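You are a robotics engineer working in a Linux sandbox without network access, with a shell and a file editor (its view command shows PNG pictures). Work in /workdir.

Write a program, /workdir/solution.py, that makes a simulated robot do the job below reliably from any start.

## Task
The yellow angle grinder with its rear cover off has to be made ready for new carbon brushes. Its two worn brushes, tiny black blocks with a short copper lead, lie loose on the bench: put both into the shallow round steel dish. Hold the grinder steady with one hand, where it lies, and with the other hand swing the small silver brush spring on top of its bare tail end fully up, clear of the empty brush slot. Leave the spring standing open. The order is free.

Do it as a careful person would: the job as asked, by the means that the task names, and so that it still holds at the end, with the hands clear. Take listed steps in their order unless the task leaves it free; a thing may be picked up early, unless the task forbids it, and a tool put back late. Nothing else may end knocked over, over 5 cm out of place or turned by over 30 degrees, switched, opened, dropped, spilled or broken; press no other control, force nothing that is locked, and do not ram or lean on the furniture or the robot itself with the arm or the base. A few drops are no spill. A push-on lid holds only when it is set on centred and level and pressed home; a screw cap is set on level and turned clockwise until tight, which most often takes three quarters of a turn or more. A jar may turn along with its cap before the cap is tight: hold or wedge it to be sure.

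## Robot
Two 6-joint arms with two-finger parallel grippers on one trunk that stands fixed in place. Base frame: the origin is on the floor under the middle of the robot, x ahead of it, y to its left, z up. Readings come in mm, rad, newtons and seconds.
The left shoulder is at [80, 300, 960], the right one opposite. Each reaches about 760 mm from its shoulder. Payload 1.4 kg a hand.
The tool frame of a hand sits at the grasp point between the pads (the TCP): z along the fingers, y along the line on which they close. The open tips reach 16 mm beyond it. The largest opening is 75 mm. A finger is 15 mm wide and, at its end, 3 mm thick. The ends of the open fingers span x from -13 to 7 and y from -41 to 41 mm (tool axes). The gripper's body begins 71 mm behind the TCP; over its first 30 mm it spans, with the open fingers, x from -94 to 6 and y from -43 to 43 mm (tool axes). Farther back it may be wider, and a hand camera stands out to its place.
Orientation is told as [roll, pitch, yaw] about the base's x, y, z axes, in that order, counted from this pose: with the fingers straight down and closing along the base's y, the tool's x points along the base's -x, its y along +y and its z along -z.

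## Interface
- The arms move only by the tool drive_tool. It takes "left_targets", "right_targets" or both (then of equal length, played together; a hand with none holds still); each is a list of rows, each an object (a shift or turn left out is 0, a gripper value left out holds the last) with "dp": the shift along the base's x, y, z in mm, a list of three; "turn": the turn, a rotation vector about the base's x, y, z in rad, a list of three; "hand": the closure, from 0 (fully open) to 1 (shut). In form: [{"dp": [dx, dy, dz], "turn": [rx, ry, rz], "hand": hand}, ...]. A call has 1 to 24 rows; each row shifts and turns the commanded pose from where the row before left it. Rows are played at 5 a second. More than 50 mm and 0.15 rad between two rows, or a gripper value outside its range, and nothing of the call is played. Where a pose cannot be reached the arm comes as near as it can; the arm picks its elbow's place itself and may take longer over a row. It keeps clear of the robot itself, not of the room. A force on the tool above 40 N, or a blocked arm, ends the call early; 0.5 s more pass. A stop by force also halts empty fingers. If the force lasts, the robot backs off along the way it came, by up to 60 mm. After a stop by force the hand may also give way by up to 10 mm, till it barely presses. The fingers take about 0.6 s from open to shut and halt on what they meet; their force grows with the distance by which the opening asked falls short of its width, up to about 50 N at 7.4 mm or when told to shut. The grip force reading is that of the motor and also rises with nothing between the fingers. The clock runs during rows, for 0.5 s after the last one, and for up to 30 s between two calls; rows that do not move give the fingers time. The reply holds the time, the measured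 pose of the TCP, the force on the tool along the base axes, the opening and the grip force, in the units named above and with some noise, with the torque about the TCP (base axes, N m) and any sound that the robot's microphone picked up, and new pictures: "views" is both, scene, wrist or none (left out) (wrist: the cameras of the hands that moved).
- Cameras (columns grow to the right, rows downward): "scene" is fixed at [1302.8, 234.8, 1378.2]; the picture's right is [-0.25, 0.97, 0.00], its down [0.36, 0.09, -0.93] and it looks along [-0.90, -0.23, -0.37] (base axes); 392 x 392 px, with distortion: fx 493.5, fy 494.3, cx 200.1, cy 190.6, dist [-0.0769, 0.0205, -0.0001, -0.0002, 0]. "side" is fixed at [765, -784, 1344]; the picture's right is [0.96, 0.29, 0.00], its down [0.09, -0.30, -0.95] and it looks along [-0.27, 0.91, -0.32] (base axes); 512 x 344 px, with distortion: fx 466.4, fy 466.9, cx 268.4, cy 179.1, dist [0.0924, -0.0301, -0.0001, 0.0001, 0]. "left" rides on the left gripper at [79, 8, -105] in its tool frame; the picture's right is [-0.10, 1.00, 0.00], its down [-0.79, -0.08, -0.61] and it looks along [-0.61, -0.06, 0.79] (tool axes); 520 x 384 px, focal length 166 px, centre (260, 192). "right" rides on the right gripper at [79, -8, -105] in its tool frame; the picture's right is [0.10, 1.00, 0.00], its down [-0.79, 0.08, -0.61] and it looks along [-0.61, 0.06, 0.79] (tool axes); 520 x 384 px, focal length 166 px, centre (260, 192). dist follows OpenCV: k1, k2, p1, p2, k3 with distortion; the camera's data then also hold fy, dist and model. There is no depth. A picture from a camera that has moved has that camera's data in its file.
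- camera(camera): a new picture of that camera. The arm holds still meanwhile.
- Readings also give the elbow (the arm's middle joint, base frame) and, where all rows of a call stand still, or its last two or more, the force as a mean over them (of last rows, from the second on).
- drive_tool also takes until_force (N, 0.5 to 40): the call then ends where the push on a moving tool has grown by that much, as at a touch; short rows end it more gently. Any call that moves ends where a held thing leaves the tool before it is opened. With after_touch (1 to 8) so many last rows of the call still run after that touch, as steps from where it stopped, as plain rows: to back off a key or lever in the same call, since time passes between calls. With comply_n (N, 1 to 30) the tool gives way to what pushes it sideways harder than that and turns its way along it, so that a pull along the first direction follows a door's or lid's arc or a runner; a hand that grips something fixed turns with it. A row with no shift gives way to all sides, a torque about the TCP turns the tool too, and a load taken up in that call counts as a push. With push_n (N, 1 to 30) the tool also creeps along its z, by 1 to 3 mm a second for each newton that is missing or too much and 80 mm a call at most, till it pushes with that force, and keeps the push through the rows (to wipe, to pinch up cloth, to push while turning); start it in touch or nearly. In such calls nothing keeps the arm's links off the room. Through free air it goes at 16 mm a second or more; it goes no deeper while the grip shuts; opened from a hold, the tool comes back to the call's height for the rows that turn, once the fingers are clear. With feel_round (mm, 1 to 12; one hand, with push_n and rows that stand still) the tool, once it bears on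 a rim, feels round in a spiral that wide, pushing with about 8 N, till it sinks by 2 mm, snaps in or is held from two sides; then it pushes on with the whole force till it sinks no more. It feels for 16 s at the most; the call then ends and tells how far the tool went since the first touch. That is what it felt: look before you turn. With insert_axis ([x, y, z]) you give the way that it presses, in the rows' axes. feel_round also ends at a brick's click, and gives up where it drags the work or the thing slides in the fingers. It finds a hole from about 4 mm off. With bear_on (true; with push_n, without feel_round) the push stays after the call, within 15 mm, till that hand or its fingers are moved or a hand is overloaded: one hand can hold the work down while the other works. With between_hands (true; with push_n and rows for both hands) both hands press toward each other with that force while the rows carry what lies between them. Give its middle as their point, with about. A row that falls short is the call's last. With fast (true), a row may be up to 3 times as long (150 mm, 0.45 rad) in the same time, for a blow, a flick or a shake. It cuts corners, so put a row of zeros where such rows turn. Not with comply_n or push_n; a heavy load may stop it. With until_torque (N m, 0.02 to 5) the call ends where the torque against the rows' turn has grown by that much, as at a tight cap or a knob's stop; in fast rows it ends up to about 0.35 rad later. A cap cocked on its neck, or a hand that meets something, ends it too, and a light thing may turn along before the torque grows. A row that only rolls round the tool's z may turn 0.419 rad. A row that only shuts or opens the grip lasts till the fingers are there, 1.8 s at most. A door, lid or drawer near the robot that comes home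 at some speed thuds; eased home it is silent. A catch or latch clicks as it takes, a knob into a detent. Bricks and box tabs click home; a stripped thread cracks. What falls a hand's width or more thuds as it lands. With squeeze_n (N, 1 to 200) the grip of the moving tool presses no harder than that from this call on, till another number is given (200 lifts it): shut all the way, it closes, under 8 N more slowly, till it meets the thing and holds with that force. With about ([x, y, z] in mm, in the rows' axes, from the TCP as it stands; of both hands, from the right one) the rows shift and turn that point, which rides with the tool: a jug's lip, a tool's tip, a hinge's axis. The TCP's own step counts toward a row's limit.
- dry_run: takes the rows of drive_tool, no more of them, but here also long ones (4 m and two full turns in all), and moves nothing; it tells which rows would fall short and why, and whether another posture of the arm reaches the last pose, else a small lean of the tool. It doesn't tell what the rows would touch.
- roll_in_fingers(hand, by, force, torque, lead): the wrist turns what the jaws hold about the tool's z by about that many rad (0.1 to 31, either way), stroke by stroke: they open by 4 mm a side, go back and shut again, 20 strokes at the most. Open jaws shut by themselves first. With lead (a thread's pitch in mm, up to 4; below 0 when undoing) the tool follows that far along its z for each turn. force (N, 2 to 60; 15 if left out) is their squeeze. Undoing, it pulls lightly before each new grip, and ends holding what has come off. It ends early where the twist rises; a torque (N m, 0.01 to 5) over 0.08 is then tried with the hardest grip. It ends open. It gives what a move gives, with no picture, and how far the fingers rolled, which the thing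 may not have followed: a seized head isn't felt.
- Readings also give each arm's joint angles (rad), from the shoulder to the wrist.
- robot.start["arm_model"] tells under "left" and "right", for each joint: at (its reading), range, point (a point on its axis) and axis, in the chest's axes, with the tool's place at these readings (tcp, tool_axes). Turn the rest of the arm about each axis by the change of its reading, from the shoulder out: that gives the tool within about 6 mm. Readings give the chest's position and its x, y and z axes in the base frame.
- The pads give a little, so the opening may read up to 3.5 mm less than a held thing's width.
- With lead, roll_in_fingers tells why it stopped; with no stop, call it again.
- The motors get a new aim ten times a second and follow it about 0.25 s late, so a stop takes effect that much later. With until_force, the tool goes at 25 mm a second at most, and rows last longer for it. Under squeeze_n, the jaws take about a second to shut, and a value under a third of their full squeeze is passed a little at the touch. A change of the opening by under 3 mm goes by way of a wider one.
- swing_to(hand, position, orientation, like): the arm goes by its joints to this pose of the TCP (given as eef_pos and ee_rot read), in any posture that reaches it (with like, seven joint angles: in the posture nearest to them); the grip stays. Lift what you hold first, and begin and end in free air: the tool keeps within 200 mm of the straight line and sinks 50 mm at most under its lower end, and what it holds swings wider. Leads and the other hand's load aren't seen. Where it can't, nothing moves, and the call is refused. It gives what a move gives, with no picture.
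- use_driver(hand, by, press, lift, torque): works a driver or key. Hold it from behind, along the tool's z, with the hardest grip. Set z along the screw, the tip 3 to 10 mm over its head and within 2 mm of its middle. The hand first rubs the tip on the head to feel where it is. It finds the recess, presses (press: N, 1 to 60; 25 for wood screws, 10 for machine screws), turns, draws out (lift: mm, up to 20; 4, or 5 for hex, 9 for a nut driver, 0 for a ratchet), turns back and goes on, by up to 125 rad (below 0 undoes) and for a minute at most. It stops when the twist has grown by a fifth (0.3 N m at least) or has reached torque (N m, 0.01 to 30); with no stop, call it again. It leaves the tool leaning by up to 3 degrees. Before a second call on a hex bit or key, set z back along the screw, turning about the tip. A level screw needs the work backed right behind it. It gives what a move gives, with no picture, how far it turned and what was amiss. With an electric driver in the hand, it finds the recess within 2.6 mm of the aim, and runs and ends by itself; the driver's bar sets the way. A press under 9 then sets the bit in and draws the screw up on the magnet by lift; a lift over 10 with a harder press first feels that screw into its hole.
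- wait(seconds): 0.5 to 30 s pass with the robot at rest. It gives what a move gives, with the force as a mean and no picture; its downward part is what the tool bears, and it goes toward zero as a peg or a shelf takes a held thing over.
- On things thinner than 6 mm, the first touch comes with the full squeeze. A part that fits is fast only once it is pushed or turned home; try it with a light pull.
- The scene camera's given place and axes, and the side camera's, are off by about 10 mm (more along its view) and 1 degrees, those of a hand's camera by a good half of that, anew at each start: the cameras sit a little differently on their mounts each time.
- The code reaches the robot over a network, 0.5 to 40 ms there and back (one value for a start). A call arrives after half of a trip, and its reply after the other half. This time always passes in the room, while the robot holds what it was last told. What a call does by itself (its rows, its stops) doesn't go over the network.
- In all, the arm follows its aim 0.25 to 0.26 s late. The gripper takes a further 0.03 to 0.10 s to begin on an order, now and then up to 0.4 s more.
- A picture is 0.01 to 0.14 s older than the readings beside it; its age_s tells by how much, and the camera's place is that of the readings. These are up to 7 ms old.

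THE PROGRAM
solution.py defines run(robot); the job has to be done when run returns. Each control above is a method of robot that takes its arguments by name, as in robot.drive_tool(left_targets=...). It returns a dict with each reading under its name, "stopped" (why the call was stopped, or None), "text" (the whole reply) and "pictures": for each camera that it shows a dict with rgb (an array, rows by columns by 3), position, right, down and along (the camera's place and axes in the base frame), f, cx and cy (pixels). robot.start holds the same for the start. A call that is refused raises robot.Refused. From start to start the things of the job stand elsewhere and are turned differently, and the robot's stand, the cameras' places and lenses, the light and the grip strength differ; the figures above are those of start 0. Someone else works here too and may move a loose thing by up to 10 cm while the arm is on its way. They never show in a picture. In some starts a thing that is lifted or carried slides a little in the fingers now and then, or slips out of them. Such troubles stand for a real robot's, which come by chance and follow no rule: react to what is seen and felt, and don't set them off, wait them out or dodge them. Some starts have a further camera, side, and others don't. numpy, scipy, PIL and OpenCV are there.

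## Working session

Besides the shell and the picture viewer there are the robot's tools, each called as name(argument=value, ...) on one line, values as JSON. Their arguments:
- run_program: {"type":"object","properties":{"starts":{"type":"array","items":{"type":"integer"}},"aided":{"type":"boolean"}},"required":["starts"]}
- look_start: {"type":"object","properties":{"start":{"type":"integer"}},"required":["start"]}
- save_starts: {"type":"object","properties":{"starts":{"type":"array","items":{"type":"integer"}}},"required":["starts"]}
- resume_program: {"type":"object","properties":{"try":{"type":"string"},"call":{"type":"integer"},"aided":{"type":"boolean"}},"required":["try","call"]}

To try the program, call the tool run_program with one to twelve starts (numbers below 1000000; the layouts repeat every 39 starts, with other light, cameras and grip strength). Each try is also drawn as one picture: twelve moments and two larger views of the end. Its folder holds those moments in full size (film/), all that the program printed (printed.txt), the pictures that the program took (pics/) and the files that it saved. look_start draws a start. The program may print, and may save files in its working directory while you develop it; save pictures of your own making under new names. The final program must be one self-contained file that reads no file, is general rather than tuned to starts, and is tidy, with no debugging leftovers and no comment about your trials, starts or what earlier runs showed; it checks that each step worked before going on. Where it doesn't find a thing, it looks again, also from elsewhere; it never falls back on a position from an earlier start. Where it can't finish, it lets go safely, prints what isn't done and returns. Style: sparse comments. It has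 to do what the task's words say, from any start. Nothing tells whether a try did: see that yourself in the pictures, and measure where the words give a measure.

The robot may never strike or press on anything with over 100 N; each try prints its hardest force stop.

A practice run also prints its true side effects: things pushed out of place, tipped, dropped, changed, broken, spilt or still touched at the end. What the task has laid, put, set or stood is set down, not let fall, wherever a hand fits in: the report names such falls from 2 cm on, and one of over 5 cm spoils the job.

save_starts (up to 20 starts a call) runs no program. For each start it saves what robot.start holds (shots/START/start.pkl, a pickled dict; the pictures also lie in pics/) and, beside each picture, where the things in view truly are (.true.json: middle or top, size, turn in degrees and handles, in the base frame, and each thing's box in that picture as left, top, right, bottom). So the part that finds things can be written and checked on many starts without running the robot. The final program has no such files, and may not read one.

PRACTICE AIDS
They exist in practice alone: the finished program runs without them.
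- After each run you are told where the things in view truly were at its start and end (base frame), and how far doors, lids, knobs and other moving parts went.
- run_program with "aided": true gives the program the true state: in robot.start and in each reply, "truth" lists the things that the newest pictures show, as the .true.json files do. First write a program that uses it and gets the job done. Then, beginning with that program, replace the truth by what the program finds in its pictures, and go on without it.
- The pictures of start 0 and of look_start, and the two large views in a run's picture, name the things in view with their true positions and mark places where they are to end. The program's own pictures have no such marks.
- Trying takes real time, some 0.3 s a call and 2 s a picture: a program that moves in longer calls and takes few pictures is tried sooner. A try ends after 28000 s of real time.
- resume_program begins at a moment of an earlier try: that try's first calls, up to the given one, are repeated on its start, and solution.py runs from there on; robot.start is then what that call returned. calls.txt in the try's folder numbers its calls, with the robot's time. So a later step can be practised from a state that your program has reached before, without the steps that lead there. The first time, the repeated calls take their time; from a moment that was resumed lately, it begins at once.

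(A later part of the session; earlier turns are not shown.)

```bash
cd /workdir && cat src/a_core.py
```

```text
"""Put the worn brushes into the dish, then hold the grinder and open its brush spring.

All lengths are in mm and all angles in rad.  The arms' readings are off by
several degrees, so each arm is calibrated against its own camera as it goes.
"""
import functools

import cv2
import numpy as np
from scipy import ndimage, signal, sparse
from scipy.optimize import least_squares, minimize
from scipy.sparse.csgraph import connected_components
from scipy.spatial import cKDTree
from scipy.spatial.transform import Rotation

UP = np.array([0.0, 0.0, 1.0])
FINGERS_DOWN = np.diag([-1.0, 1.0, -1.0])
MAX_OPENING, PUSH_OPENING, FINGER_SPHERES = 75.0, 26.0, 46
# Along a finger: z, half its thickness, and the x of its slanted edge.
FINGER_SECTIONS = [(13, 2, -7), (7, 2.5, -10), (0, 3.2, -13), (-8, 4, -20), (-17, 5, -30), (-27, 6.3, -42),
                   (-38, 7.7, -55), (-50, 9.2, -70), (-62, 11, -86)]
FINGERTIP_OUTLINE = np.array([[-5.5, 0, 14.3], [5.5, 0.3, 15.3], [5.5, 2.5, 15.3], [7.5, 6, -4.7]])

PINCH_POINT, PINCH_OPENINGS, TIP_END, TIP_HALF_WIDTH = np.array([0.5, 0, 12.0]), (12.0, 22.0), 15.5, 5.5
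DRAG_STROKE, DRAG_BOW = 54.0, np.radians(7)
# The cost of a plan that cannot be carried out.
BARRED = 100.0

WORKSPACE = (260, -560), (900, 520)
# First looks of the right hand, mirrored for the left: bearing, reach and height; swing, lean and roll.
LOOKS = [(0.3, 350, 1120, -0.7, 1.3, -1.0), (0.1, 470, 1100, 0.6, 0.6, -1.2), (0.1, 510, 1110, 0.3, 0.6, -1.5),
         (0.0, 660, 1120, 0.5, 1.3, -1.1), (0.5, 540, 1110, -0.2, 0.8, -1.5), (0.45, 500, 1100, 0.0, 0.7, 0.0),
         (0.4, 510, 1120, -0.6, 0.7, 1.3), (0.7, 510, 1120, -0.3, 1.2, 1.5), (0.0, 380, 1110, 0.6, 0.7, 1.5)]
DISH_RADIUS, DISH_HEIGHT, DISH_FLOOR = 74.0, 41.0, 14.0
TRAVEL_GAP, RELEASE_HEIGHT, RELEASE_OPENING = 32.0, DISH_FLOOR + 16, 13.0
# Weights of the log colours, and the limits of their sum.
MATERIALS = {"brass": ([0.9, 0.7, -0.9], (-0.3, 1)), "brass on steel": ([0, 1, -1], (-0.1, 0.6)),
             "carbon": ([-1.2, -0.4, 0.6], (-0.1, 0.8)), "copper": ([1, -1.25, 0.25], (0, 1))}
# The brushes, from the middle of the terminal: the block's middle, its half size, and the course of the lead.
BRUSH_FORMS = [([-7.6, 0, -10.7], [4, 2.5, 2], [[-6.5, 0, -8.7], [-6.3, 0, -2.3], [-4.8, 0, -0.3], [-2.5, 0, 0]]),
               ([-8.8, 0, -8.1], [5.3, 2.5, 4], [[-3.5, 0, -7.1], [-1.8, 0, -6.7], [-0.2, 0, -5.1], [0.2, 0, -2.5]])]
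TERMINAL_HALF_SIZE = np.array([1.9, 2.4, 1.9])

# The grinder's frame: the origin is the top of the spring's post, y runs toward the gear head.
GRINDER_TILT, POST_HEIGHT = np.radians(8.6), 53.0
GRINDER_AXIS = np.array([-5.0, 0.0, -25.5])
BODY_SECTIONS = np.array([[-60, 17, 28], [-40, 18, 30], [-20, 20, 32], [15, 33, 33], [32, 33, 33],
                          [50, 33, 33], [68, 33, 33], [82, 33, 33], [114, 35, 42]], float)
BODY_END, HEAD_GRIP = 123.0, (-5, 182, -15)
SPRING_SHUT, SPRING_SWING, SPRING_LENGTH, SPRING_LEVEL = np.radians(-118.5), np.radians(80), 10.1, -0.5
SPRING_OPEN, PUSH_END, FINGERTIP_THICKNESS = np.radians(74), 7.3, 2.8
# Patches on top of the tail: x from and to, y from and to, z, and how much red they show.
HOLDER_PATCHES = [(-9, 0, -5.8, -5.7, -2.8, 1), (-9, 0, -15.8, -15.7, -2.8, 1), (-9, -8.9, -14.4, -6, -2.8, 1),
                  (-0.5, -0.4, -14.4, -6, -2.8, 1), (-7.15, -2, -13.8, -7, -2.8, 0), (-8.4, -1, -17.8, -17.7, -2.8, 0),
                  (-11, -10.9, -14.4, -6, -2.8, 0), (1.5, 1.6, -14.4, -6, -2.8, 0), (-0.3, 0, 0, 0.1, 0, 1)]
TAIL_PATCHES = HOLDER_PATCHES + [(-18.5, -16, -26, 1, -4.3, 1), (6, 8.5, -22, 1, -4.3, 1), (-20, 10, -27.5, -26, -7, 1),
                                 (-13, 3, -22, -19, -6.8, 0), (-8, -4, -3, 0, -6, 0)]


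class Failure(Exception):
    """A step could not be carried out."""


# ---------------------------------------------------------------- geometry

def turn(vector):
    return Rotation.from_rotvec(vector).as_matrix()


def turn_vector(matrix):
    return Rotation.from_matrix(matrix).as_rotvec()


def unit(v):
    return v / np.linalg.norm(v, axis=-1, keepdims=True)


def wrap(angle):
    return (angle + np.pi) % (2 * np.pi) - np.pi


def heading(angle):
    return np.stack([np.cos(angle), np.sin(angle), np.zeros_like(angle)], -1)


def skew(v):
    s = np.zeros(v.shape[:-1] + (3, 3))
    s[..., 0, 1], s[..., 0, 2], s[..., 1, 2] = -v[..., 2], v[..., 1], -v[..., 0]
    return s - np.swapaxes(s, -1, -2)


def grid(*axes):
    return np.stack(np.meshgrid(*axes, indexing="ij"), -1).reshape(-1, len(axes))


def box(middle, half_size, step):
    """Points that fill a box."""
    return middle + grid(*(np.linspace(-h, h, max(2, 1 + round(2 * h / step))) for h in half_size))


def polyline(corners):
    return np.vstack([np.linspace(a, b, 4, endpoint=False) for a, b in zip(corners, corners[1:])])


def attitude(azimuth, lean, roll=0.0):
    """Tool axes with the fingers leaning out of the vertical toward the azimuth."""
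    angles = np.stack(np.broadcast_arrays(azimuth, -np.asarray(lean), -np.asarray(roll)), -1)
    return Rotation.from_euler("ZYZ", angles).as_matrix() @ FINGERS_DOWN


# -------------------------------------------------------------------- arms

class Arm:
    """Kinematics of one arm, and what has been learnt about its errors."""

    BACKLASH = np.radians([0.13, 0, 0, 0, 0, 0])

    def __init__(self, start, name):
        self.name = name
        model = start["arm_model"][name]
        chest, axes = np.array(start["chest position"]), np.array(start["chest axes"])
        self.joints = [i for i, a in enumerate(model["axis"]) if np.any(a)]
        self.zero = np.array(model["at"])[self.joints]
        self.limits = np.array(model["range"])[self.joints]
        self.points = np.array(model["point"])[self.joints] @ axes + chest
        self.axes = unit(np.array(model["axis"])[self.joints] @ axes)
        self.tcp = np.array(model["tcp"]) @ axes + chest
        self.tool = turn(turn_vector((np.array(model["tool_axes"]) @ axes).T))
        p, a = self.points, self.axes
        wrist = p[5] + a[5] * ((p[4] - p[5]) @ a[5])
        self.wrist_in_tool = (wrist - self.tcp) @ self.tool
        self.lengths = [np.linalg.norm(v) for v in (p[2] - p[1], p[3] - p[2], wrist - p[3])]
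        self.shape_zero = self._shape(self.tcp, self.tool)[0]
        self.signs = np.sign([wrap(self._shape(*self.forward(self.zero + 0.05 * e)[:2])[0]
                                   - self.shape_zero) @ e for e in np.eye(6)])

        self.q, self.play = self.zero, np.zeros(6)
        self.read(start)
        self.play = np.zeros(6)
        picture = start["pictures"][name]
        position, rotation = self.forward(self.q)[:2]
        camera = turn(turn_vector(np.array([picture[k] for k in ("right", "down", "along")]).T))
        self.focal, self.centre = picture["f"], np.array([picture["cx"], picture["cy"]]) - 0.5
        self.picture_shape = picture["rgb"].shape[:2]
        self.lens_nominal = (picture["position"] - position) @ rotation, rotation.T @ camera
        # Joint offsets, sag under gravity, shift and turn of the camera on its mount.
        self.calibration = np.zeros(18)
        self.aim = self.home = self.q.copy()
        self.way, self.gripping = np.zeros(6), False

    def read(self, reply):
        self.position = np.array(reply[self.name + "_eef_pos"])
        self.rotation = Rotation.from_euler("xyz", reply[self.name + "_ee_rot"]).as_matrix() @ FINGERS_DOWN
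        self.opening = reply[self.name + "_gripper_width"]
        self.force = np.array(reply[self.name + "_force"])
        q = np.array(reply[self.name + "_joint angles"])[self.joints]
        position, rotation, points, axes = self.forward(q)
        jacobian = np.vstack([np.cross(axes, position - points).T / 0.1, axes.T / 1e-3, np.eye(6) / 1e-3])
        error = np.r_[(self.position - position) / 0.1, turn_vector(self.rotation @ rotation.T) / 1e-3, np.zeros(6)]
        q = q + np.linalg.lstsq(jacobian, error, rcond=None)[0]
        self.q, self.play = q, np.clip(self.play - (q - self.q), -self.BACKLASH, self.BACKLASH)

    def forward(self, q):
        """Tool position and axes, and each joint's point and axis."""
        rotation, shift, points, axes = np.eye(3), np.zeros(3), [], []
        for point, axis, step in zip(self.points, self.axes, turn(self.axes * (q - self.zero)[:, None])):
            points.append(rotation @ point + shift)
            axes.append(rotation @ axis)
            shift = shift + rotation @ (point - step @ point)
            rotation = rotation @ step
        return rotation @ self.tcp + shift, rotation @ self.tool, np.array(points), np.array(axes)

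    def _shape(self, position, rotation):
        """The six geometric angles of the arm for tool poses, and the cosine of the elbow's bend."""
        upper, fore, hand = self.lengths
        wrist = position + rotation @ self.wrist_in_tool - self.points[0]
        azimuth = np.arctan2(wrist[..., 1], wrist[..., 0])
        out, side = heading(azimuth), heading(azimuth + np.pi / 2)
        x, z = rotation[..., 0], rotation[..., 2]
        lean = np.arctan2((z * out).sum(-1), -z[..., 2])
        shoulder = self.points[1] - self.points[0]
        r = np.hypot(wrist[..., 0], wrist[..., 1]) - np.hypot(*shoulder[:2]) - hand * np.sin(lean)
        h = wrist[..., 2] - shoulder[2] + hand * np.cos(lean)
        stretch = (r * r + h * h - upper ** 2 - fore ** 2) / (2 * upper * fore)
        bend = np.arccos(np.clip(stretch, -1, 1))
        rise = np.arctan2(r, h) - np.arctan2(fore * np.sin(bend), upper + fore * np.cos(bend))
        across = unit(np.cross(side, z))
        roll = np.arctan2((x * np.cross(z, across)).sum(-1), (x * across).sum(-1))
        swing = np.arcsin(np.clip((z * side).sum(-1), -1, 1))
        return np.stack([azimuth, rise, bend, np.pi - lean - rise - bend, swing, roll], -1), stretch

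    def inverse(self, position, rotation):
        """Motor angles that truly bring the tool to these poses, and their margin to the arm's limits."""
        shape, stretch = self._shape(position, rotation)
        q = self.zero + self.signs * wrap(shape - self.shape_zero) - self.calibration[:6] - self.play
        if q.ndim == 1:
            q = q - self.calibration[6:12] * self.levers(q)
        margin = np.minimum(q - self.limits[:, 0], self.limits[:, 1] - q).min(-1)
        return q, np.minimum(margin, (0.975 - stretch) * 2)

    def levers(self, q):
        """How strongly the hand's weight loads each joint."""
        position, rotation, points, axes = self.forward(q)
        load = np.cross(position + rotation @ [-45.0, 0.0, -110.0] - points, -UP)
        return (load * axes).sum(1) / [400, 400, 400, 130, 55, 55]

    def true_angles(self, q):
        return q + self.calibration[:6] + self.calibration[6:12] * self.levers(q) + self.play

    def pose(self, q=None):
        return self.forward(self.true_angles(self.q if q is None else q))[:2]

    def locate(self, point):
        position, rotation = self.pose()
        return position + rotation @ point

    def lens(self):
        """The camera's place and axes in the tool frame."""
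        place, axes = self.lens_nominal
        return place + self.calibration[12:15], axes @ turn(self.calibration[15:])

    def free_mask(self, opening):
        """The part of the camera's picture that the hand itself does not hide."""
        mask, (place, axes) = np.full(self.picture_shape, 255, np.uint8), self.lens()
        finger = np.array([[8, -2, 18], [-8, -2, 18], [8, 5, 18], [12, 24, -62], [14, 22, -76], [-92, -4, -66]])
        parts = [grid([-95, 12], [-50, 50], [-88, -62]), grid([-80, -8], [-35, 35], [-150, -85])]
        for part in parts + [(finger + [0, opening / 2, 0]) * [1, side, 1] for side in (-1, 1)]:
            local = (part - place) @ axes
            pixels = local[:, :2] / np.maximum(local[:, 2:], 10) * self.focal + self.centre
            cv2.fillConvexPoly(mask, cv2.convexHull(pixels.round().astype(np.int32)), 0)
        return mask

    def raised(self, q, angle):
        """The same posture, lifted at the shoulder."""
        return q - angle * self.signs[1] * np.eye(6)[1]

    def reach(self, point):
        return np.hypot(*(point - self.points[0])[:2])

    def azimuth(self, point):
        d = np.asarray(point) - self.points[0]
        return np.arctan2(d[..., 1], d[..., 0])


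# ------------------------------------------------- pictures and calibration

class View:
    """A picture of a hand camera and the place it was taken from."""

    def __init__(self, arm, picture):
        self.arm, self.rgb, self.f, self.centre = arm, picture["rgb"], arm.focal, arm.centre
        self.q, self.opening, self.levers = arm.q + arm.play, arm.opening, arm.levers(arm.q)
        self.play = np.zeros(6)
        self.place()
        self.free = arm.free_mask(arm.opening)
        self.light = np.log(self.rgb.astype(np.float32).mean(2) + 10)

    def yellow(self):
        red, green, blue = cv2.split(self.rgb.astype(np.float32))
        return np.clip((np.minimum(red, 1.4 * green) - blue) / (red + 25) * 4 - 1.2, 0, 1)

    def contrast(self):
        """For each material, how much more like it each pixel is than its surroundings."""
        ratio = np.log((self.rgb + np.float32(10)) / (cv2.medianBlur(self.rgb, 41) + np.float32(10)))
        return {name: (ratio @ np.float32(weights)).clip(*limits) for name, (weights, limits) in MATERIALS.items()}

    def foreign(self):
        """How surely each pixel shows something other than the bench around it."""
        small = cv2.resize(self.rgb, None, fx=0.25, fy=0.25, interpolation=cv2.INTER_AREA)
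        bench = cv2.resize(cv2.medianBlur(small, 25), self.rgb.shape[1::-1])
        ratio = np.log((cv2.GaussianBlur(self.rgb.astype(np.float32), (0, 0), 0.6) + 4) / (bench + 4.0))
        blue, bright = ratio[..., 2] - ratio[..., 0], ratio.mean(2)
        sign = np.max([blue / 0.16, -blue / 0.35, np.abs(bright) / 0.8], 0).clip(0, 1)
        return ndimage.grey_closing(sign.astype(np.float32), 3)

    def place(self):
        """Update the pose; return its derivatives by the joints' play and by the calibration."""
        arm = self.arm
        q = self.q + arm.calibration[:6] + arm.calibration[6:12] * self.levers + self.play
        self.tool_position, self.tool_rotation, points, axes = arm.forward(q)
        place, lens = arm.lens()
        self.position = self.tool_position + self.tool_rotation @ place
        self.rotation = self.tool_rotation @ lens
        by_joint = np.vstack([np.cross(axes, self.position - points).T, axes.T])
        by_mount = np.zeros((6, 6))
        by_mount[:3, :3], by_mount[3:, 3:] = self.tool_rotation, self.rotation
        return by_joint, np.hstack([by_joint, by_joint * self.levers, by_mount])

    def project(self, points):
        local = (points - self.position) @ self.rotation
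        depth = np.maximum(local[..., 2:], 1e-3)
        return local[..., :2] / depth * self.f + self.centre

    def rays(self, pixels):
        plane = (pixels - self.centre) / self.f
        return unit(np.concatenate([plane, np.ones_like(plane[..., :1])], -1) @ self.rotation.T)

    def sample(self, points, image=None):
        """Values of the picture at these points, and whether each point is in sight."""
        pixels = self.project(points).astype(np.float32)
        flat = pixels.reshape(-1, 2)
        padded = np.pad(flat, ((0, -len(flat) % 1024), (0, 0))).reshape(-1, 1024, 2)
        image = self.rgb if image is None else image
        values = cv2.remap(image, padded, None, cv2.INTER_LINEAR, borderMode=cv2.BORDER_REPLICATE)
        seen = cv2.remap(self.free, padded, None, cv2.INTER_LINEAR).ravel()[:len(flat)] == 255
        values = values.reshape((-1,) + image.shape[2:])[:len(flat)]
        return values.reshape(pixels.shape[:-1] + image.shape[2:]), seen.reshape(pixels.shape[:-1])

    def on_plane(self, image, area, height):
        """The picture as it falls on a level area (rows along x), and where that area is in sight."""
        (x, y), step = area.corner, area.step
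        to_room = np.array([[0, step, x], [step, 0, y], [0, 0, height]]) - np.outer(self.position, UP)
        lens = np.array([[self.f, 0, self.centre[0]], [0, self.f, self.centre[1]], [0, 0, 1]])
        warp = lens @ self.rotation.T @ to_room
        values, free = (cv2.warpPerspective(i, warp, area.shape[::-1], flags=cv2.INTER_LINEAR | cv2.WARP_INVERSE_MAP)
                        for i in (image, self.free))
        rows, columns = np.ogrid[:area.shape[0], :area.shape[1]]
        return values, (free == 255) & (warp[2, 0] * columns + warp[2, 1] * rows + warp[2, 2] > 15)


class Area:
    """A grid of cells over the bench."""

    def __init__(self, low, high, step):
        self.corner, self.step = np.array(low[:2], float), step
        self.shape = tuple(int(n) + 1 for n in (np.array(high[:2]) - self.corner) / step)
        self.xy = self.corner + step * np.moveaxis(np.indices(self.shape), 0, -1)

    def distance(self, point):
        return np.hypot(self.xy[..., 0] - point[0], self.xy[..., 1] - point[1])

    def blur(self, image, size):
        return cv2.GaussianBlur(np.asarray(image, np.float32), (0, 0), size / self.step)


class Survey:
    """Bundle adjustment of features, camera poses and the arms' calibration."""

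    PLAY = np.radians([0.07, 0.04, 0.04, 0.06, 0.1, 0.1])
    SPREAD = np.r_[np.radians([1.5, 0.7, 0.7, 3, 2, 2]), np.radians([1e-3, 0.4, 0.3, 0.4, 0.2, 0.1]),
                   5, 5, 5, np.radians([0.6, 0.6, 0.2])]

    def __init__(self, arms):
        self.arms = arms
        self.sift = cv2.SIFT_create(1500, contrastThreshold=0.012, edgeThreshold=8, enable_precise_upscale=True)
        self.mean = np.zeros(18 * len(arms))
        self.information = np.diag(np.tile(self.SPREAD, len(arms)) ** -2.0)
        self.learnt = self.information
        self.restart()

    def restart(self):
        """Forget the features but keep what they told about the arms."""
        self.mean = np.concatenate([arm.calibration for arm in self.arms])
        self.information = self.learnt
        self.views, self.links, self.first = [], [], [0]

    def add(self, view):
        grey = cv2.cvtColor(view.rgb, cv2.COLOR_RGB2GRAY)
        grey = (255 * (grey / 255.0) ** 0.7).astype(np.uint8)
        keys, words = self.sift.detectAndCompute(grey, cv2.erode(view.free, np.ones((21, 21), np.uint8)))
        view.pixels = np.array([k.pt for k in keys]).reshape(-1, 2)
        view.words = np.sqrt(words / words.sum(1, keepdims=True)) if keys else np.zeros((0, 128))
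        gaps = [np.linalg.norm(v.position - view.position) + 150 * np.linalg.norm(v.rotation - view.rotation)
                for v in self.views]
        for i in np.argsort(gaps)[:8]:
            self.links.append(self._match(self.views[i], view) + [self.first[i], self.first[-1]])
        self.views.append(view)
        self.first.append(self.first[-1] + len(view.pixels))

    def sight_fingers(self, arm):
        """Pin the camera on its mount by where the open fingertips show in its pictures."""
        views = [v for v in self.views if v.arm is arm and v.opening > MAX_OPENING - 2]
        bright = np.percentile([v.rgb.mean(2) for v in views], 80, axis=0)
        image = ndimage.gaussian_filter(np.log(np.minimum(bright, np.percentile(bright, 60)) + 10), 0.7)
        view, k = views[0], 18 * self.arms.index(arm) + 12
        shifts = grid(np.arange(-7, 7, 0.1), np.arange(-7, 7, 0.1))
        for side in (-1, 1):
            outline = (FINGERTIP_OUTLINE + [0, MAX_OPENING / 2, 0]) * [1, side, 1]
            corners = view.project(view.tool_position + outline @ view.tool_rotation.T)
            contrast = np.zeros(len(shifts))
            for a, b in zip(corners, corners[1:]):
                normal = unit((b - a)[::-1] * [1, -1])
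                normal *= np.sign(normal @ (a + b - 2 * corners.mean(0)))
                for point in np.linspace(a, b, 9)[1:-1]:
                    outside, inside = (ndimage.map_coordinates(image, (point + n + shifts).T[::-1], order=1)
                                       for n in (normal, -normal))
                    contrast += (outside - inside) / 21
            if contrast.max() < 0.12:
                continue
            place, axes = arm.lens()
            local = (outline[1] - place) @ axes
            by_local = np.c_[np.eye(2), -local[:2] / local[2]] * view.f / local[2]
            jacobian = np.zeros((2, len(self.mean)))
            jacobian[:, k:k + 6] = by_local @ np.hstack([-axes.T, skew(local)])
            self._observe(jacobian, shifts[contrast.argmax()], 0.4)

    def level(self, slope):
        """Use the knowledge that the bench, which shows with this slope, is level."""
        jacobian = np.zeros((2, len(self.mean)))
        for view in self.views:
            k = 18 * self.arms.index(view.arm)
            jacobian[:, k:k + 18] += view.place()[1][3:5] / len(self.views)
        self._observe(jacobian, np.array([-slope[1], slope[0]]), 0.001)

    def _observe(self, jacobian, error, spread):
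        error = error + jacobian @ (np.concatenate([arm.calibration for arm in self.arms]) - self.mean)
        self.information = self.information + jacobian.T @ jacobian / spread ** 2
        self.mean = self.mean + np.linalg.solve(self.information, jacobian.T @ error / spread ** 2)

    @staticmethod
    def _match(a, b):
        none = np.zeros((0, 2), int)
        if min(len(a.words), len(b.words)) < 15:
            return none
        likeness = a.words @ b.words.T
        second, best = np.partition(likeness, -2, axis=1)[:, -2:].T
        j = likeness.argmax(1)
        i = np.nonzero((likeness.argmax(0)[j] == np.arange(len(j))) & (1 - best < 0.62 * (1 - second)) & (best > 0.9))[0]
        j = j[i]
        ra, rb, base = a.rays(a.pixels[i]), b.rays(b.pixels[j]), b.position - a.position
        plausible = np.linalg.norm(ra - rb, axis=1) < 0.15 + np.linalg.norm(base) / 50
        if np.linalg.norm(base) > 30:
            plausible &= (np.abs((unit(np.cross(base, ra)) * rb).sum(1)) < 0.15) & ((ra - rb) @ unit(base) > -0.15)
        i, j = i[plausible], j[plausible]
        if len(i) < 15:
            return none
        _, good = cv2.findEssentialMat((a.pixels[i] - a.centre) / a.f, (b.pixels[j] - b.centre) / b.f,
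                                       np.eye(3), cv2.RANSAC, 0.999, 1 / a.f)
        return none if good is None or good.sum() < 14 else np.c_[i, j][good.ravel() > 0]

    def _tracks(self):
        """For each sighting of a feature: its view, its track and its pixel."""
        links, total = np.vstack(self.links), self.first[-1]
        label = connected_components(sparse.coo_matrix((np.ones(len(links)), links.T), (total, total)), False)[1]
        view = np.repeat(np.arange(len(self.views)), np.diff(self.first))
        keep = np.unique(label * len(self.views) + view, return_index=True)[1]
        keep = keep[np.bincount(label[keep])[label[keep]] >= 2]
        track = np.unique(label[keep], return_inverse=True)[1]
        return view[keep], track, np.vstack([(v.pixels - v.centre) / v.f for v in self.views])[keep]

    def solve(self, rounds=4, doubt=1.5):
        """Refine everything; doubt is the pixel error still believed in the first round."""
        views, n = self.views, len(self.views)
        if not sum(map(len, self.links)):
            return
        index, track, seen = self._tracks()
        count, focal = track.max() + 1, views[0].f
        anchor = np.unique(track, return_index=True)[1]
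        origin = np.array([v.position for v in views])[index[anchor]]
        basis = np.array([v.rotation for v in views])[index[anchor]]
        # Each feature is a direction from its first camera and an inverse depth.
        state = np.c_[seen[anchor], np.full(count, 1e-3)]

        def blocks(jacobian, columns, width):
            return sparse.bsr_matrix((jacobian, columns, np.arange(len(columns) + 1)),
                                     shape=(2 * len(columns), width * jacobian.shape[2])).tocsr()

        for step in range(-3, rounds):
            chain = np.zeros((6 * n, 6 * n + len(self.mean)))
            for i, v in enumerate(views):
                k, rows = 6 * n + 18 * self.arms.index(v.arm), slice(6 * i, 6 * i + 6)
                chain[rows, rows], chain[rows, k:k + 18] = v.place()
            axes = np.array([v.rotation.T for v in views])[index]
            base = origin[track] - np.array([v.position for v in views])[index]
            by_state = np.concatenate([basis[track][:, :, :2], base[:, :, None]], 2)
            ray = np.einsum("nij,nj->ni", by_state, state[track]) + basis[track][:, :, 2]
            local = np.einsum("nij,nj->ni", axes, ray)
            depth = np.maximum(local[:, 2:], 0.05)
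            error = (seen - local[:, :2] / depth) * focal
            size = np.linalg.norm(error, axis=1)
            scale = max(0.6, doubt * 0.7 ** step) * (30 if step == -3 else 1)
            weight = ((local[:, 2] > 0.05) / np.sqrt(1 + (size / scale) ** 2) / 0.4)[:, None]
            by_ray = (axes[:, :2] - local[:, :2, None] / depth[:, None] * axes[:, 2:]) * (weight * focal / depth)[:, None]
            by_point, residual = by_ray @ by_state, (error * weight).ravel()
            normal = np.tile(np.diag([1.0, 1.0, 1e4]), (count, 1, 1))
            np.add.at(normal, track, by_point.transpose(0, 2, 1) @ by_point)
            inverse = sparse.bsr_matrix((np.linalg.inv(normal), np.arange(count), np.arange(count + 1))).tocsr()
            points = blocks(by_point, track, count)
            pull = points.T @ residual
            if step >= 0:
                cameras = blocks(np.concatenate([-by_ray * state[track, 2, None, None], by_ray @ skew(ray)], 2), index, n)
                mixed = cameras.T @ points
                reduced = (cameras.T @ cameras - mixed @ inverse @ mixed.T).toarray()
                prior = np.diag(np.r_[np.tile(self.PLAY, n) ** -2.0, np.zeros(len(self.mean))])
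                prior[6 * n:, 6 * n:] = self.information
                away = np.concatenate([v.play for v in views] + [arm.calibration for arm in self.arms])
                away[6 * n:] -= self.mean
                covariance = np.linalg.inv(chain.T @ reduced @ chain + prior)
                change = covariance @ (chain.T @ (cameras.T @ residual - mixed @ (inverse @ pull)) - prior @ away)
                pull = pull - mixed.T @ (chain @ change)
                for v, d in zip(views, change[:6 * n].reshape(-1, 6)):
                    v.play += d
                for arm, d in zip(self.arms, change[6 * n:].reshape(-1, 18)):
                    arm.calibration += d
            state += (inverse @ pull).reshape(-1, 3)
            state[:, 2] = state[:, 2].clip(-1e-4, 0.04)

        self.learnt = np.linalg.inv(covariance[6 * n:, 6 * n:])
        for i, v in enumerate(views):
            v.place()
            v.support = int(((index == i) & (size < 1)).sum())
```

```bash
cd /workdir && cat src/b_room.py src/c_find.py src/e_map.py
```

```text
# ---------------------------------------------------------------- the bench

def sweep_planes(views, area, heights):
    """For each cell the height at which the pictures agree best, and how well they agree there."""
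    scores = []
    for height in heights:
        total, squares, count, count_squares = np.zeros((4,) + area.shape, np.float32)
        for view in views:
            image, seen = view.on_plane(view.light, area, height)
            steepness = np.clip(1.5 - area.distance(view.position) / max(view.position[2] - height, 1) / 2, 0, 1)
            weight = cv2.erode(seen.astype(np.uint8), np.ones((7, 7))) * steepness.astype(np.float32)
            detail = area.blur(image, 1.6) - area.blur(image, 6)
            detail *= weight / np.sqrt(area.blur(detail ** 2, 6) + 1e-5)
            total += detail
            squares += detail ** 2
            count += weight
            count_squares += weight ** 2
        scores.append(area.blur(total ** 2 - squares, 5) / (area.blur(count ** 2 - count_squares, 5) + 1.5))
    scores = np.array(scores)
    best = scores.argmax(0).clip(1, len(heights) - 2)
    below, peak, above = (np.take_along_axis(scores, best[None] + k, 0)[0] for k in (-1, 0, 1))
    between = (above - below) / np.maximum(4 * peak - 2 * above - 2 * below, 1e-6)
    agreement = np.where(scores.max(0) > peak, 0, peak - scores.min(0).clip(0))
    return heights[best] + between.clip(-1, 1) * (heights[1] - heights[0]), agreement


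def fit_bench(views, area, heights):
    """The height of the bench in the middle of the area, and its slope."""
    relief, score = sweep_planes(views, area, heights)
    sure = score > 0.25
    if sure.mean() < 0.03:
        raise Failure("the bench is not to be seen")
    relief, design = relief[sure], np.c_[np.ones(sure.sum()), area.xy[sure] - area.xy.mean((0, 1))]
    votes = [(np.abs(relief - height) < 5).sum() for height in heights]
    plane = np.array([heights[np.argmax(votes)], 0, 0])
    for scale in (6, 5, 4, 3, 2, 2, 1.5, 1.5, 1, 1, 1):
        weight = 1 / (1 + ((design @ plane - relief) / scale) ** 2)
        plane = np.linalg.lstsq(design * weight[:, None], relief * weight, rcond=None)[0]
    return plane[0], plane[1:]


def hand_spheres(arm, opening):
    """Spheres that cover the hand (tool frame: x, y, z, radius), those of the fingers first."""
    finger = np.array([[x, radius, z, radius] for z, radius, edge in FINGER_SECTIONS
                       for x in np.linspace(edge + radius, 7 - radius, 2 + (z < -10))])
    fingers = ((finger + [0, opening / 2, 0, 0])[:, None] * [[1, 1, 1, 1], [1, -1, 1, 1]]).reshape(-1, 4)
    camera = arm.lens()[0]
    rest = [[-44, 0, -125, 40], [*arm.wrist_in_tool, 42], [*(camera + [3, 0, -4]), 17],
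            [*(camera - [25, 0, 10]), 11], [*(camera - [50, 0, 15]), 11]]
    return np.vstack([fingers, grid([-74, -44, -14], [-24, 0, 24], [-90], [22]), rest])


class Room:
    """What stands on the bench, and how far the hands are from it."""

    STEP, LEVELS = 4.0, 44

    def __init__(self, views, bench, dish, grinder):
        self.bench, self.dish, self.grinder = bench, dish, grinder
        self.area = Area(*WORKSPACE, self.STEP)
        fine = Area(*WORKSPACE, self.STEP / 2)
        relief, score = sweep_planes(views, fine, bench + np.arange(-8, 104, 4.0))
        self.bare = fine.blur((score > 0.25) & (np.abs(relief - bench) < 5), 20)[::2, ::2]
        relief = np.where(score > 0.25, relief - bench, 0)
        patches = ndimage.label((relief > 5) & (ndimage.morphological_gradient(relief, 3) < 5))[0]
        solid = ndimage.binary_dilation((patches > 0) & (np.bincount(patches.ravel())[patches] > 35))
        relief = ndimage.maximum_filter(np.where(solid, relief, 0), 2)[::2, ::2][:self.area.shape[0], :self.area.shape[1]]
        yellow = blend(views, lambda v: v.yellow, self.area, bench + 45) > 0.65
        relief = np.maximum(relief, 70 * ndimage.binary_opening(yellow, iterations=3))
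        tops = np.dstack([self.area.xy, bench + relief])
        modelled = (self.area.distance(dish) < DISH_RADIUS + 14) | (self.from_grinder(tops) < 22)
        self.relief = np.where(modelled, 0, relief)
        free = self.relief[..., None] < 4 + self.STEP * np.arange(self.LEVELS)
        self.distance = ndimage.distance_transform_edt(free, self.STEP).astype(np.float32)

    def from_grinder(self, points):
        local = (points - self.grinder[:3]) @ grinder_axes(self.grinder[3]) - GRINDER_AXIS
        x, y, z = np.moveaxis(local, -1, 0)
        distances = [np.maximum(np.hypot(x, z) - radius, np.maximum(a - y, y - b))
                     for a, b, radius in ((-80, 0, 25), (0, 100, 33), (100, 205, 41))]
        return np.min(distances + [np.maximum(np.hypot(x, y - 175) - 64, z + 18)], 0)

    def from_dish(self, points):
        radius, height = np.linalg.norm(points[..., :2] - self.dish[:2], axis=-1), points[..., 2] - self.bench
        wall = np.interp(height, [DISH_FLOOR, DISH_HEIGHT], [DISH_RADIUS - 13, DISH_RADIUS])
        return np.hypot(np.abs(radius - wall), np.maximum(height - DISH_HEIGHT, 0)) - 2

    def from_clutter(self, points):
        cells = (points - [*self.area.corner, self.bench + 4]) / self.STEP
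        return ndimage.map_coordinates(self.distance, np.moveaxis(cells, -1, 0), order=1, mode="nearest")

    def on_bench(self, point):
        return ndimage.map_coordinates(self.bare, np.c_[(point[:2] - self.area.corner) / self.STEP], order=0)[0] > 0.15

    def gaps(self, points, allowance=0):
        return np.min([self.from_grinder(points), self.from_dish(points), self.from_clutter(points) + allowance], 0)

    def in_sight(self, target, eyes):
        """Whether nothing stands between the target and each of the eyes."""
        return self.gaps(target + unit(eyes - target)[:, None] * np.c_[np.arange(24, 110, 6)]).min(1) > 3
# ------------------------------------------------------------ finding things

def climb(score, best, steps, rounds=8, tries=150):
    """Maximise a score, which takes many guesses at once, by ever smaller random steps."""
    rng = np.random.default_rng(0)
    for k in range(rounds):
        guesses = np.vstack([best, best + rng.normal(size=(tries, len(best))) * steps * 0.65 ** k])
        scores = score(guesses)
        best = guesses[scores.argmax()]
    return best, scores.max()


def peaks(image, area, spacing, count):
    """The cells of the highest local maxima."""
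    cells = np.argwhere(image == ndimage.maximum_filter(image, int(spacing / area.step) | 1))
    return [tuple(c) for c in cells[np.argsort(-image[tuple(cells.T)])[:count]]]


def blend(views, image, area, height, prior=0.1, treat=lambda plane: plane):
    """The mean of the views' images on a level plane; near and steep views count most."""
    total, weights = 0, prior
    for view in views:
        plane, seen = view.on_plane(image(view), area, height)
        drop = max(view.position[2] - height, 1)
        distance = np.hypot(area.distance(view.position), drop)
        weight = cv2.erode(seen.astype(np.uint8), np.ones((5, 5))) * drop / distance * (200 / distance) ** 2
        total, weights = total + treat(plane) * weight, weights + weight
    return total / weights


def find_dish(views, area, bench):
    """The middle of the dish's rim, and the share of the rim that shows as an edge."""
    def edges(plane):
        across, along = np.gradient(area.blur(plane, 1.5), area.step)
        slope = across + 1j * along
        return slope ** 2 / (area.blur(np.abs(slope) ** 2, 3) + 1e-4)

    reach = (DISH_RADIUS + 6) // area.step * area.step
    offset = Area([-reach] * 2, [reach] * 2, area.step).xy @ [1, 1j]
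    ring = np.exp(-(np.abs(offset) - DISH_RADIUS) ** 2 / 8)
    ring = ring * np.exp(-2j * np.angle(offset)) / ring.sum()
    best = (None, 0)
    for height in bench + DISH_HEIGHT + np.arange(-4, 5, 2):
        score = signal.fftconvolve(blend(views, lambda v: v.light, area, height, treat=edges), ring, "same").real
        if score.max() > best[1]:
            best = np.r_[area.xy.reshape(-1, 2)[score.argmax()], height], score.max()
    return best


def grinder_axes(yaw):
    return Rotation.from_euler("ZX", np.stack([yaw, np.full_like(yaw, GRINDER_TILT)], -1)).as_matrix()


def on_grinder(pose, points):
    """Points of the grinder's own frame in the room, for one or many poses (x, y, z, yaw)."""
    return np.asarray(points) @ np.swapaxes(grinder_axes(pose[..., 3]), -1, -2) + pose[..., None, :3]


def body_score(views, poses, gap):
    """How well the yellow in the pictures ends at the outline that the grinder's body would have."""
    y, inner, outer = BODY_SECTIONS.T
    middles = on_grinder(poses, np.outer(np.r_[y, BODY_END], [0, 1, 0]) + GRINDER_AXIS)
    axis, total, weights = grinder_axes(poses[:, 3])[:, None, :, 1], 0, 1.0
    for view in views:
        side = np.cross(axis, view.position - middles)
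        distance, side = np.linalg.norm(side, axis=-1, keepdims=True), unit(side)
        facing, pairs = np.cross(side, axis), []
        for radius, end in ((inner - gap, -gap), (outer + gap, gap)):
            cosine = np.minimum(radius[:, None] / distance[:, :-1], 1)
            near = middles[:, :-1] + radius[:, None] * cosine * facing[:, :-1]
            wide = radius[:, None] * np.sqrt(1 - cosine ** 2) * side[:, :-1]
            flange = middles[:, -1:] + end * axis + 35 * facing[:, -1:] + np.c_[[-15, -5, 5, 15]] * side[:, -1:]
            pairs.append(np.hstack([near + wide, near - wide, flange]))
        yellow, seen = view.sample(np.array(pairs), view.yellow)
        weight = seen.all(0) * (200 / np.linalg.norm(pairs[0] - view.position, axis=-1)) ** 2
        total, weights = total + weight * (yellow[0] - yellow[1]), weights + weight
    return (total / weights).mean(1)


def find_grinder(views, area, bench):
    """The pose of the grinder by its yellow body, and how well it fits."""
    yellow = area.blur(blend(views, lambda v: v.yellow, area, bench + 55), 15)
    fits = []
    for cell in peaks(yellow, area, 80, 4):
        along, yaw = grid([20, 50, 80, 110], np.arange(-np.pi, np.pi, 0.2)).T
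        guesses = np.c_[np.r_[area.xy[cell], bench + POST_HEIGHT] - along[:, None] * heading(yaw + np.pi / 2), yaw]
        for guess in guesses[np.argsort(-body_score(views, guesses, 14))[:4]]:
            fits.append(climb(lambda poses: body_score(views, poses, 10), guess, [12, 12, 0, 0.12], 4, 60))
    pose = max(fits, key=lambda fit: fit[1])[0]
    return climb(lambda poses: body_score(views, poses, 2.5), pose, [4, 4, 2, 0.04])


def tail_score(views, poses, patches):
    """How well the red in the pictures correlates with that of patches on the tail."""
    points = [grid(np.arange(x0, x1, 1.2), np.arange(y0, y1, 1.2), [z], [red]) for x0, x1, y0, y1, z, red in patches]
    points, expected = np.hsplit(np.vstack(points), [3])
    total = 0
    for view in views:
        red, seen = view.sample(on_grinder(poses, points), np.sqrt(view.rgb[..., 0], dtype=np.float32))
        count = seen.sum(1, keepdims=True) + 1e-6
        a, b = (seen * (v - (v * seen).sum(1, keepdims=True) / count) for v in (red, expected.T))
        total = total + (a * b).sum(1) / np.sqrt((a * a).sum(1) * (b * b).sum(1) + 1e-6) * seen.mean(1)
    return total / len(views)


def fit_tail(views, pose, doubt=5.0):
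    """The grinder's pose from close pictures of its brush holder, and how well the holder fits."""
    pose = climb(lambda poses: tail_score(views, poses, TAIL_PATCHES), pose, [doubt, doubt, 2, 0], 5, 400)[0]
    return climb(lambda poses: tail_score(views, poses, HOLDER_PATCHES), pose, [0.8, 0.8, 0.8, 0], 6)


def spring_angle(views, pose):
    """How far the spring stands open, by the silver line of its arm, and how clearly that line shows."""
    angles = np.radians(np.arange(-6.0, 87))
    out, across = heading(SPRING_SHUT + angles)[:, None], heading(SPRING_SHUT + angles + np.pi / 2)[:, None]
    line, total = out * np.c_[np.arange(4.5, SPRING_LENGTH, 0.7)] + SPRING_LEVEL * UP, 0
    for view in views:
        own = climb(lambda poses: tail_score([view], poses, HOLDER_PATCHES), pose, [0.7, 0.7, 0, 0], 5, 60)[0]
        (middle, *beside), seen = view.sample(on_grinder(own, np.array([line + k * across for k in (0, -1.6, 1.6)])),
                                              np.log(view.rgb[..., 2] + np.float32(25)))
        total = total + (seen.all(0) * (middle - np.max(beside, 0))).mean(1)
    return angles[total.argmax()], total.max() / len(views)


def spots(image, area, size, reach, rank):
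    """How far the image stands out from a ring round each cell, of which the highest rank - 1 places may be taken."""
    image = area.blur(image, size)
    shifts = np.round(reach * heading(np.arange(12) * np.pi / 6)[:, :2] / area.step)
    ring = np.sort([ndimage.shift(image, shift, order=0, mode="nearest") for shift in shifts], 0)
    return image - ring[-rank].clip(0)


def find_brushes(views, area, bench, count=8):
    """Places where a brass terminal shows beside a carbon block, as (score, terminal), the best first."""
    heights = bench + np.arange(2, 17, 1.5)
    brass = np.array([spots(blend(views, lambda v: v.contrast["brass"], area, h, 0.2), area, 1, 8, 1) for h in heights])
    carbon = spots(blend(views, lambda v: v.contrast["carbon"], area, bench + 2.5, 0.2), area, 1.5, 11, 2)
    alone = (1.1 - 1.5 * area.blur(blend(views, lambda v: v.yellow, area, bench + 10), 12)).clip(0.2, 1)
    found = []
    for cell in peaks(brass.max(0), area, 18, 8 * count):
        column, block = brass[(...,) + cell], carbon[area.distance(area.xy[cell]) < 14].max()
        score = np.sqrt(max(column.max(), 0) * max(block, 0)) * alone[cell]
        found.append((score, np.r_[area.xy[cell], heights[column.argmax()]]))
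    return sorted(found, key=lambda f: -f[0])[:count]


def placed(poses, points):
    """Points of a thing in the room, for one or many poses (x, y, z, yaw, pitch, roll)."""
    return points @ np.swapaxes(Rotation.from_euler("ZYX", poses[..., 3:]).as_matrix(), -1, -2) + poses[..., None, :3]


def brush_score(views, poses, form):
    """How well the pictures show a brush of this form at the poses."""
    def shown(points, image):
        values, seen = map(np.array, zip(*(view.sample(placed(poses, points), image(view)) for view in views)))
        return np.where(seen, values, np.nan)

    middle, half_size, lead = map(np.array, form)
    block = np.nan_to_num(np.fmin.reduce(shown(box(middle, half_size - 0.5, 1.7), lambda v: v.foreign)) - 0.75).mean(1)
    terminal = shown(box(0, TERMINAL_HALF_SIZE - 0.4, 1.3), lambda v: v.contrast["brass"] + 0.5 * v.foreign)
    copper = shown(polyline(lead), lambda v: v.contrast["copper"])
    return (block * (0.6 + half_size.prod() / 70) + np.nan_to_num(terminal).mean((0, 2))
            + 2.5 * np.nan_to_num(copper).mean((0, 2)))


def carve(views, points):
    """How surely each point is solid: in no picture does the bench show behind it."""
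    foreign, seen = map(np.array, zip(*(view.sample(points, view.foreign) for view in views)))
    return np.where(seen, foreign, 1).min(0) * (seen.sum(0) >= 2)


class Brush:
    """A brush as fitted to close pictures, how much the thing is like one, and the solid points of things near it."""

    def __init__(self, views, place, bench):
        self.brass, terminal = find_brushes(views, Area(place - 30, place + 30, 0.5), bench, 3)[0]
        points = box(np.r_[terminal[:2], bench + 10], [25, 25, 8.75], 1.25)
        solid = carve(views, points)
        near = (solid > 0.6) & (np.linalg.norm(points - terminal, axis=1) < 3.5)
        self._fit(views, points[near].mean(0) if near.sum() > 8 else terminal, bench)
        distance, raised = cKDTree(self.points).query(points)[0], points[:, 2] > self.floor + 2.5
        self.others = points[(solid > 0.95) & (distance > 3.5) & raised]

        # Other things have brass tabs too, but on a bulky body and with no copper lead.
        shell = raised & (np.abs(distance - 5) < 1.5) & (np.linalg.norm(points - self.grips[1], axis=1) < 12)
        bulk = (solid[shell] > 0.6).sum() / max(shell.sum(), 1)
        lead = points[np.abs(np.linalg.norm(points - self.terminal, axis=1) - 4.7) < 2.3]
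        copper = np.sort([np.multiply(*view.sample(lead, view.contrast["copper"])) for view in views], 0)[-2].max()
        block = carve(views, box(self.grips[1], [1.5] * 3, 1.5)).mean()
        self.likeness = self.brass * np.clip(min(block / 0.7, (0.25 + min(copper, 0.25) - bulk) / 0.1), 0, 1) ** 2
        print("[%.2f bulk %.2f copper %.2f block %.2f]" % (self.brass, bulk, copper, block), end=" ")  #dbg

    def _fit(self, views, terminal, bench):
        angles = np.arange(24) * np.pi / 12
        rests = np.vstack([grid(angles, angles, [0]), grid(angles, [0], [-np.pi / 2, np.pi / 2])])
        fits = []
        for form in BRUSH_FORMS:
            middle, half_size, lead = form
            outline = np.vstack([box(0, TERMINAL_HALF_SIZE, 4), box(middle, half_size, 3),
                                 polyline(lead) + [0, 0.8, 0], polyline(lead) - [0, 0.8, 0]])
            poses = np.c_[np.tile(terminal, (len(rests), 1)), rests]
            afloat = np.abs(placed(poses, outline)[..., 2].min(1) - bench)
            poses = poses[afloat <= max(7, afloat.min())]
            for pose in poses[np.argsort(0.17 * (poses[:, 4] != 0) - brush_score(views, poses, form))[:3]]:
                pose, fit = climb(lambda p: brush_score(views, p, form), pose, [0.7, 0.7, 0.7, 0.1, 0, 0], 5, 60)
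                fits.append((fit - 0.17 * (pose[4] != 0), pose, form, outline))
        _, self.pose, self.form, outline = max(fits, key=lambda fit: fit[0])
        self.terminal, self.points = self.pose[:3], placed(self.pose, outline)
        self.grips = placed(self.pose, np.array([[0, 0, 0], self.form[0]]))
        self.floor = (2 * self.points[:, 2].min() + bench) / 3

    def sight(self, view):
        """How far from its place the brush shows, across the line of sight, and how clearly."""
        along = unit(self.terminal - view.position)
        side = unit(np.cross(along, view.rotation[:, 1]))
        across = np.c_[[side, np.cross(along, side)], np.zeros((2, 3))]

        def score(shifts):
            return brush_score([view], self.pose + shifts @ across, self.form)

        shifts = grid(np.arange(-6, 6.1), np.arange(-6, 6.1))
        shift, fit = climb(score, shifts[score(shifts).argmax()], 0.5, 4, 40)
        return shift @ across[:, :3], fit


def count_terminals(views, dish, bench):
    """The number of brass terminals that show in the dish."""
    points = grid(np.arange(-66.0, 67), np.arange(-66.0, 67), np.arange(1, 20, 1.5))
    points = points[np.hypot(*points.T[:2]) < 66] + [*dish[:2], bench + DISH_FLOOR]
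    blurs = [1.1 * view.f / np.linalg.norm(view.position - dish) for view in views]
    brass = np.array([np.multiply(*view.sample(points, cv2.GaussianBlur(view.contrast["brass on steel"], (0, 0), blur)))
                      for view, blur in zip(views, blurs)])
    for count in range(2):
        score = (brass.mean(0) + np.sort(brass, 0)[-2]) / 2
        print("%.2f" % score.max(), (points[score.argmax()] - dish).round(), end=" ")  #dbg
        if score.max() < 0.18:
            return count
        best = points[score.argmax()]
        for values, view in zip(brass, views):
            values[np.linalg.norm(np.cross(points - best, unit(best - view.position)), axis=1) < 7] = 0
    return 2
# ----------------------------------------------------------- mapping the room

def raise_hands(rig):
    """Bring both hands up from in front of the bench."""
    for arm in rig.arms:
        x, y, z = arm.position
        for place, lean in (([x, y, 980], 0.1), ([x, y, 1030], 0.3), ([x + 30, y, 1120], 0.8)):
            if place[2] > z and not rig.sweep(arm, arm.inverse(np.array(place), attitude(0, lean))[0], rest=0):
                raise Failure("the %s arm is blocked" % arm.name)


def look_round(rig, further):
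    for arm, side in ((rig.left, -1), (rig.right, 1)):
        for bearing, reach, height, swing, lean, roll in LOOKS:
            place = np.r_[arm.points[0][:2], height] + reach * heading(side * (bearing + further))
            q, margin = arm.inverse(place, attitude(side * (bearing + further + swing), lean, side * roll))
            if margin > 0 and rig.sweep(arm, q, rest=2):
                rig.look(arm)
                arm.home = q


def measure_bench(survey):
    """Calibrate the arms and return the height of the bench."""
    corners = (350, -450), (850, 450)
    survey.solve(12, 10)
    for arm in survey.arms:
        survey.sight_fingers(arm)
    survey.solve(2)
    height = fit_bench(survey.views, Area(*corners, 3), np.arange(840.0, 1000, 4))[0]
    height, slope = fit_bench(survey.views, Area(*corners, 2), height + np.arange(-14, 15, 2))
    survey.level(slope)
    survey.solve()
    return fit_bench(survey.views, Area(*corners, 2), height + np.arange(-14, 15, 2))[0]


def map_room(rig):
    raise_hands(rig)
    views = rig.survey.views
    for further in (0, -0.25, 0.15):
        look_round(rig, further)
        try:
            bench = measure_bench(rig.survey)
        except Failure:
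            continue
        dish, dish_fit = find_dish(views, Area(*WORKSPACE, 2), bench)
        grinder, grinder_fit = find_grinder(views, Area(*WORKSPACE, 5), bench)
        print("map", bench, dish, dish_fit, grinder, grinder_fit)  #dbg
        if dish_fit > 0.35 and grinder_fit > 0.3:
            rig.room = Room(views, bench, dish, grinder)
            return
    raise Failure("the dish and the grinder are not both to be seen")
```

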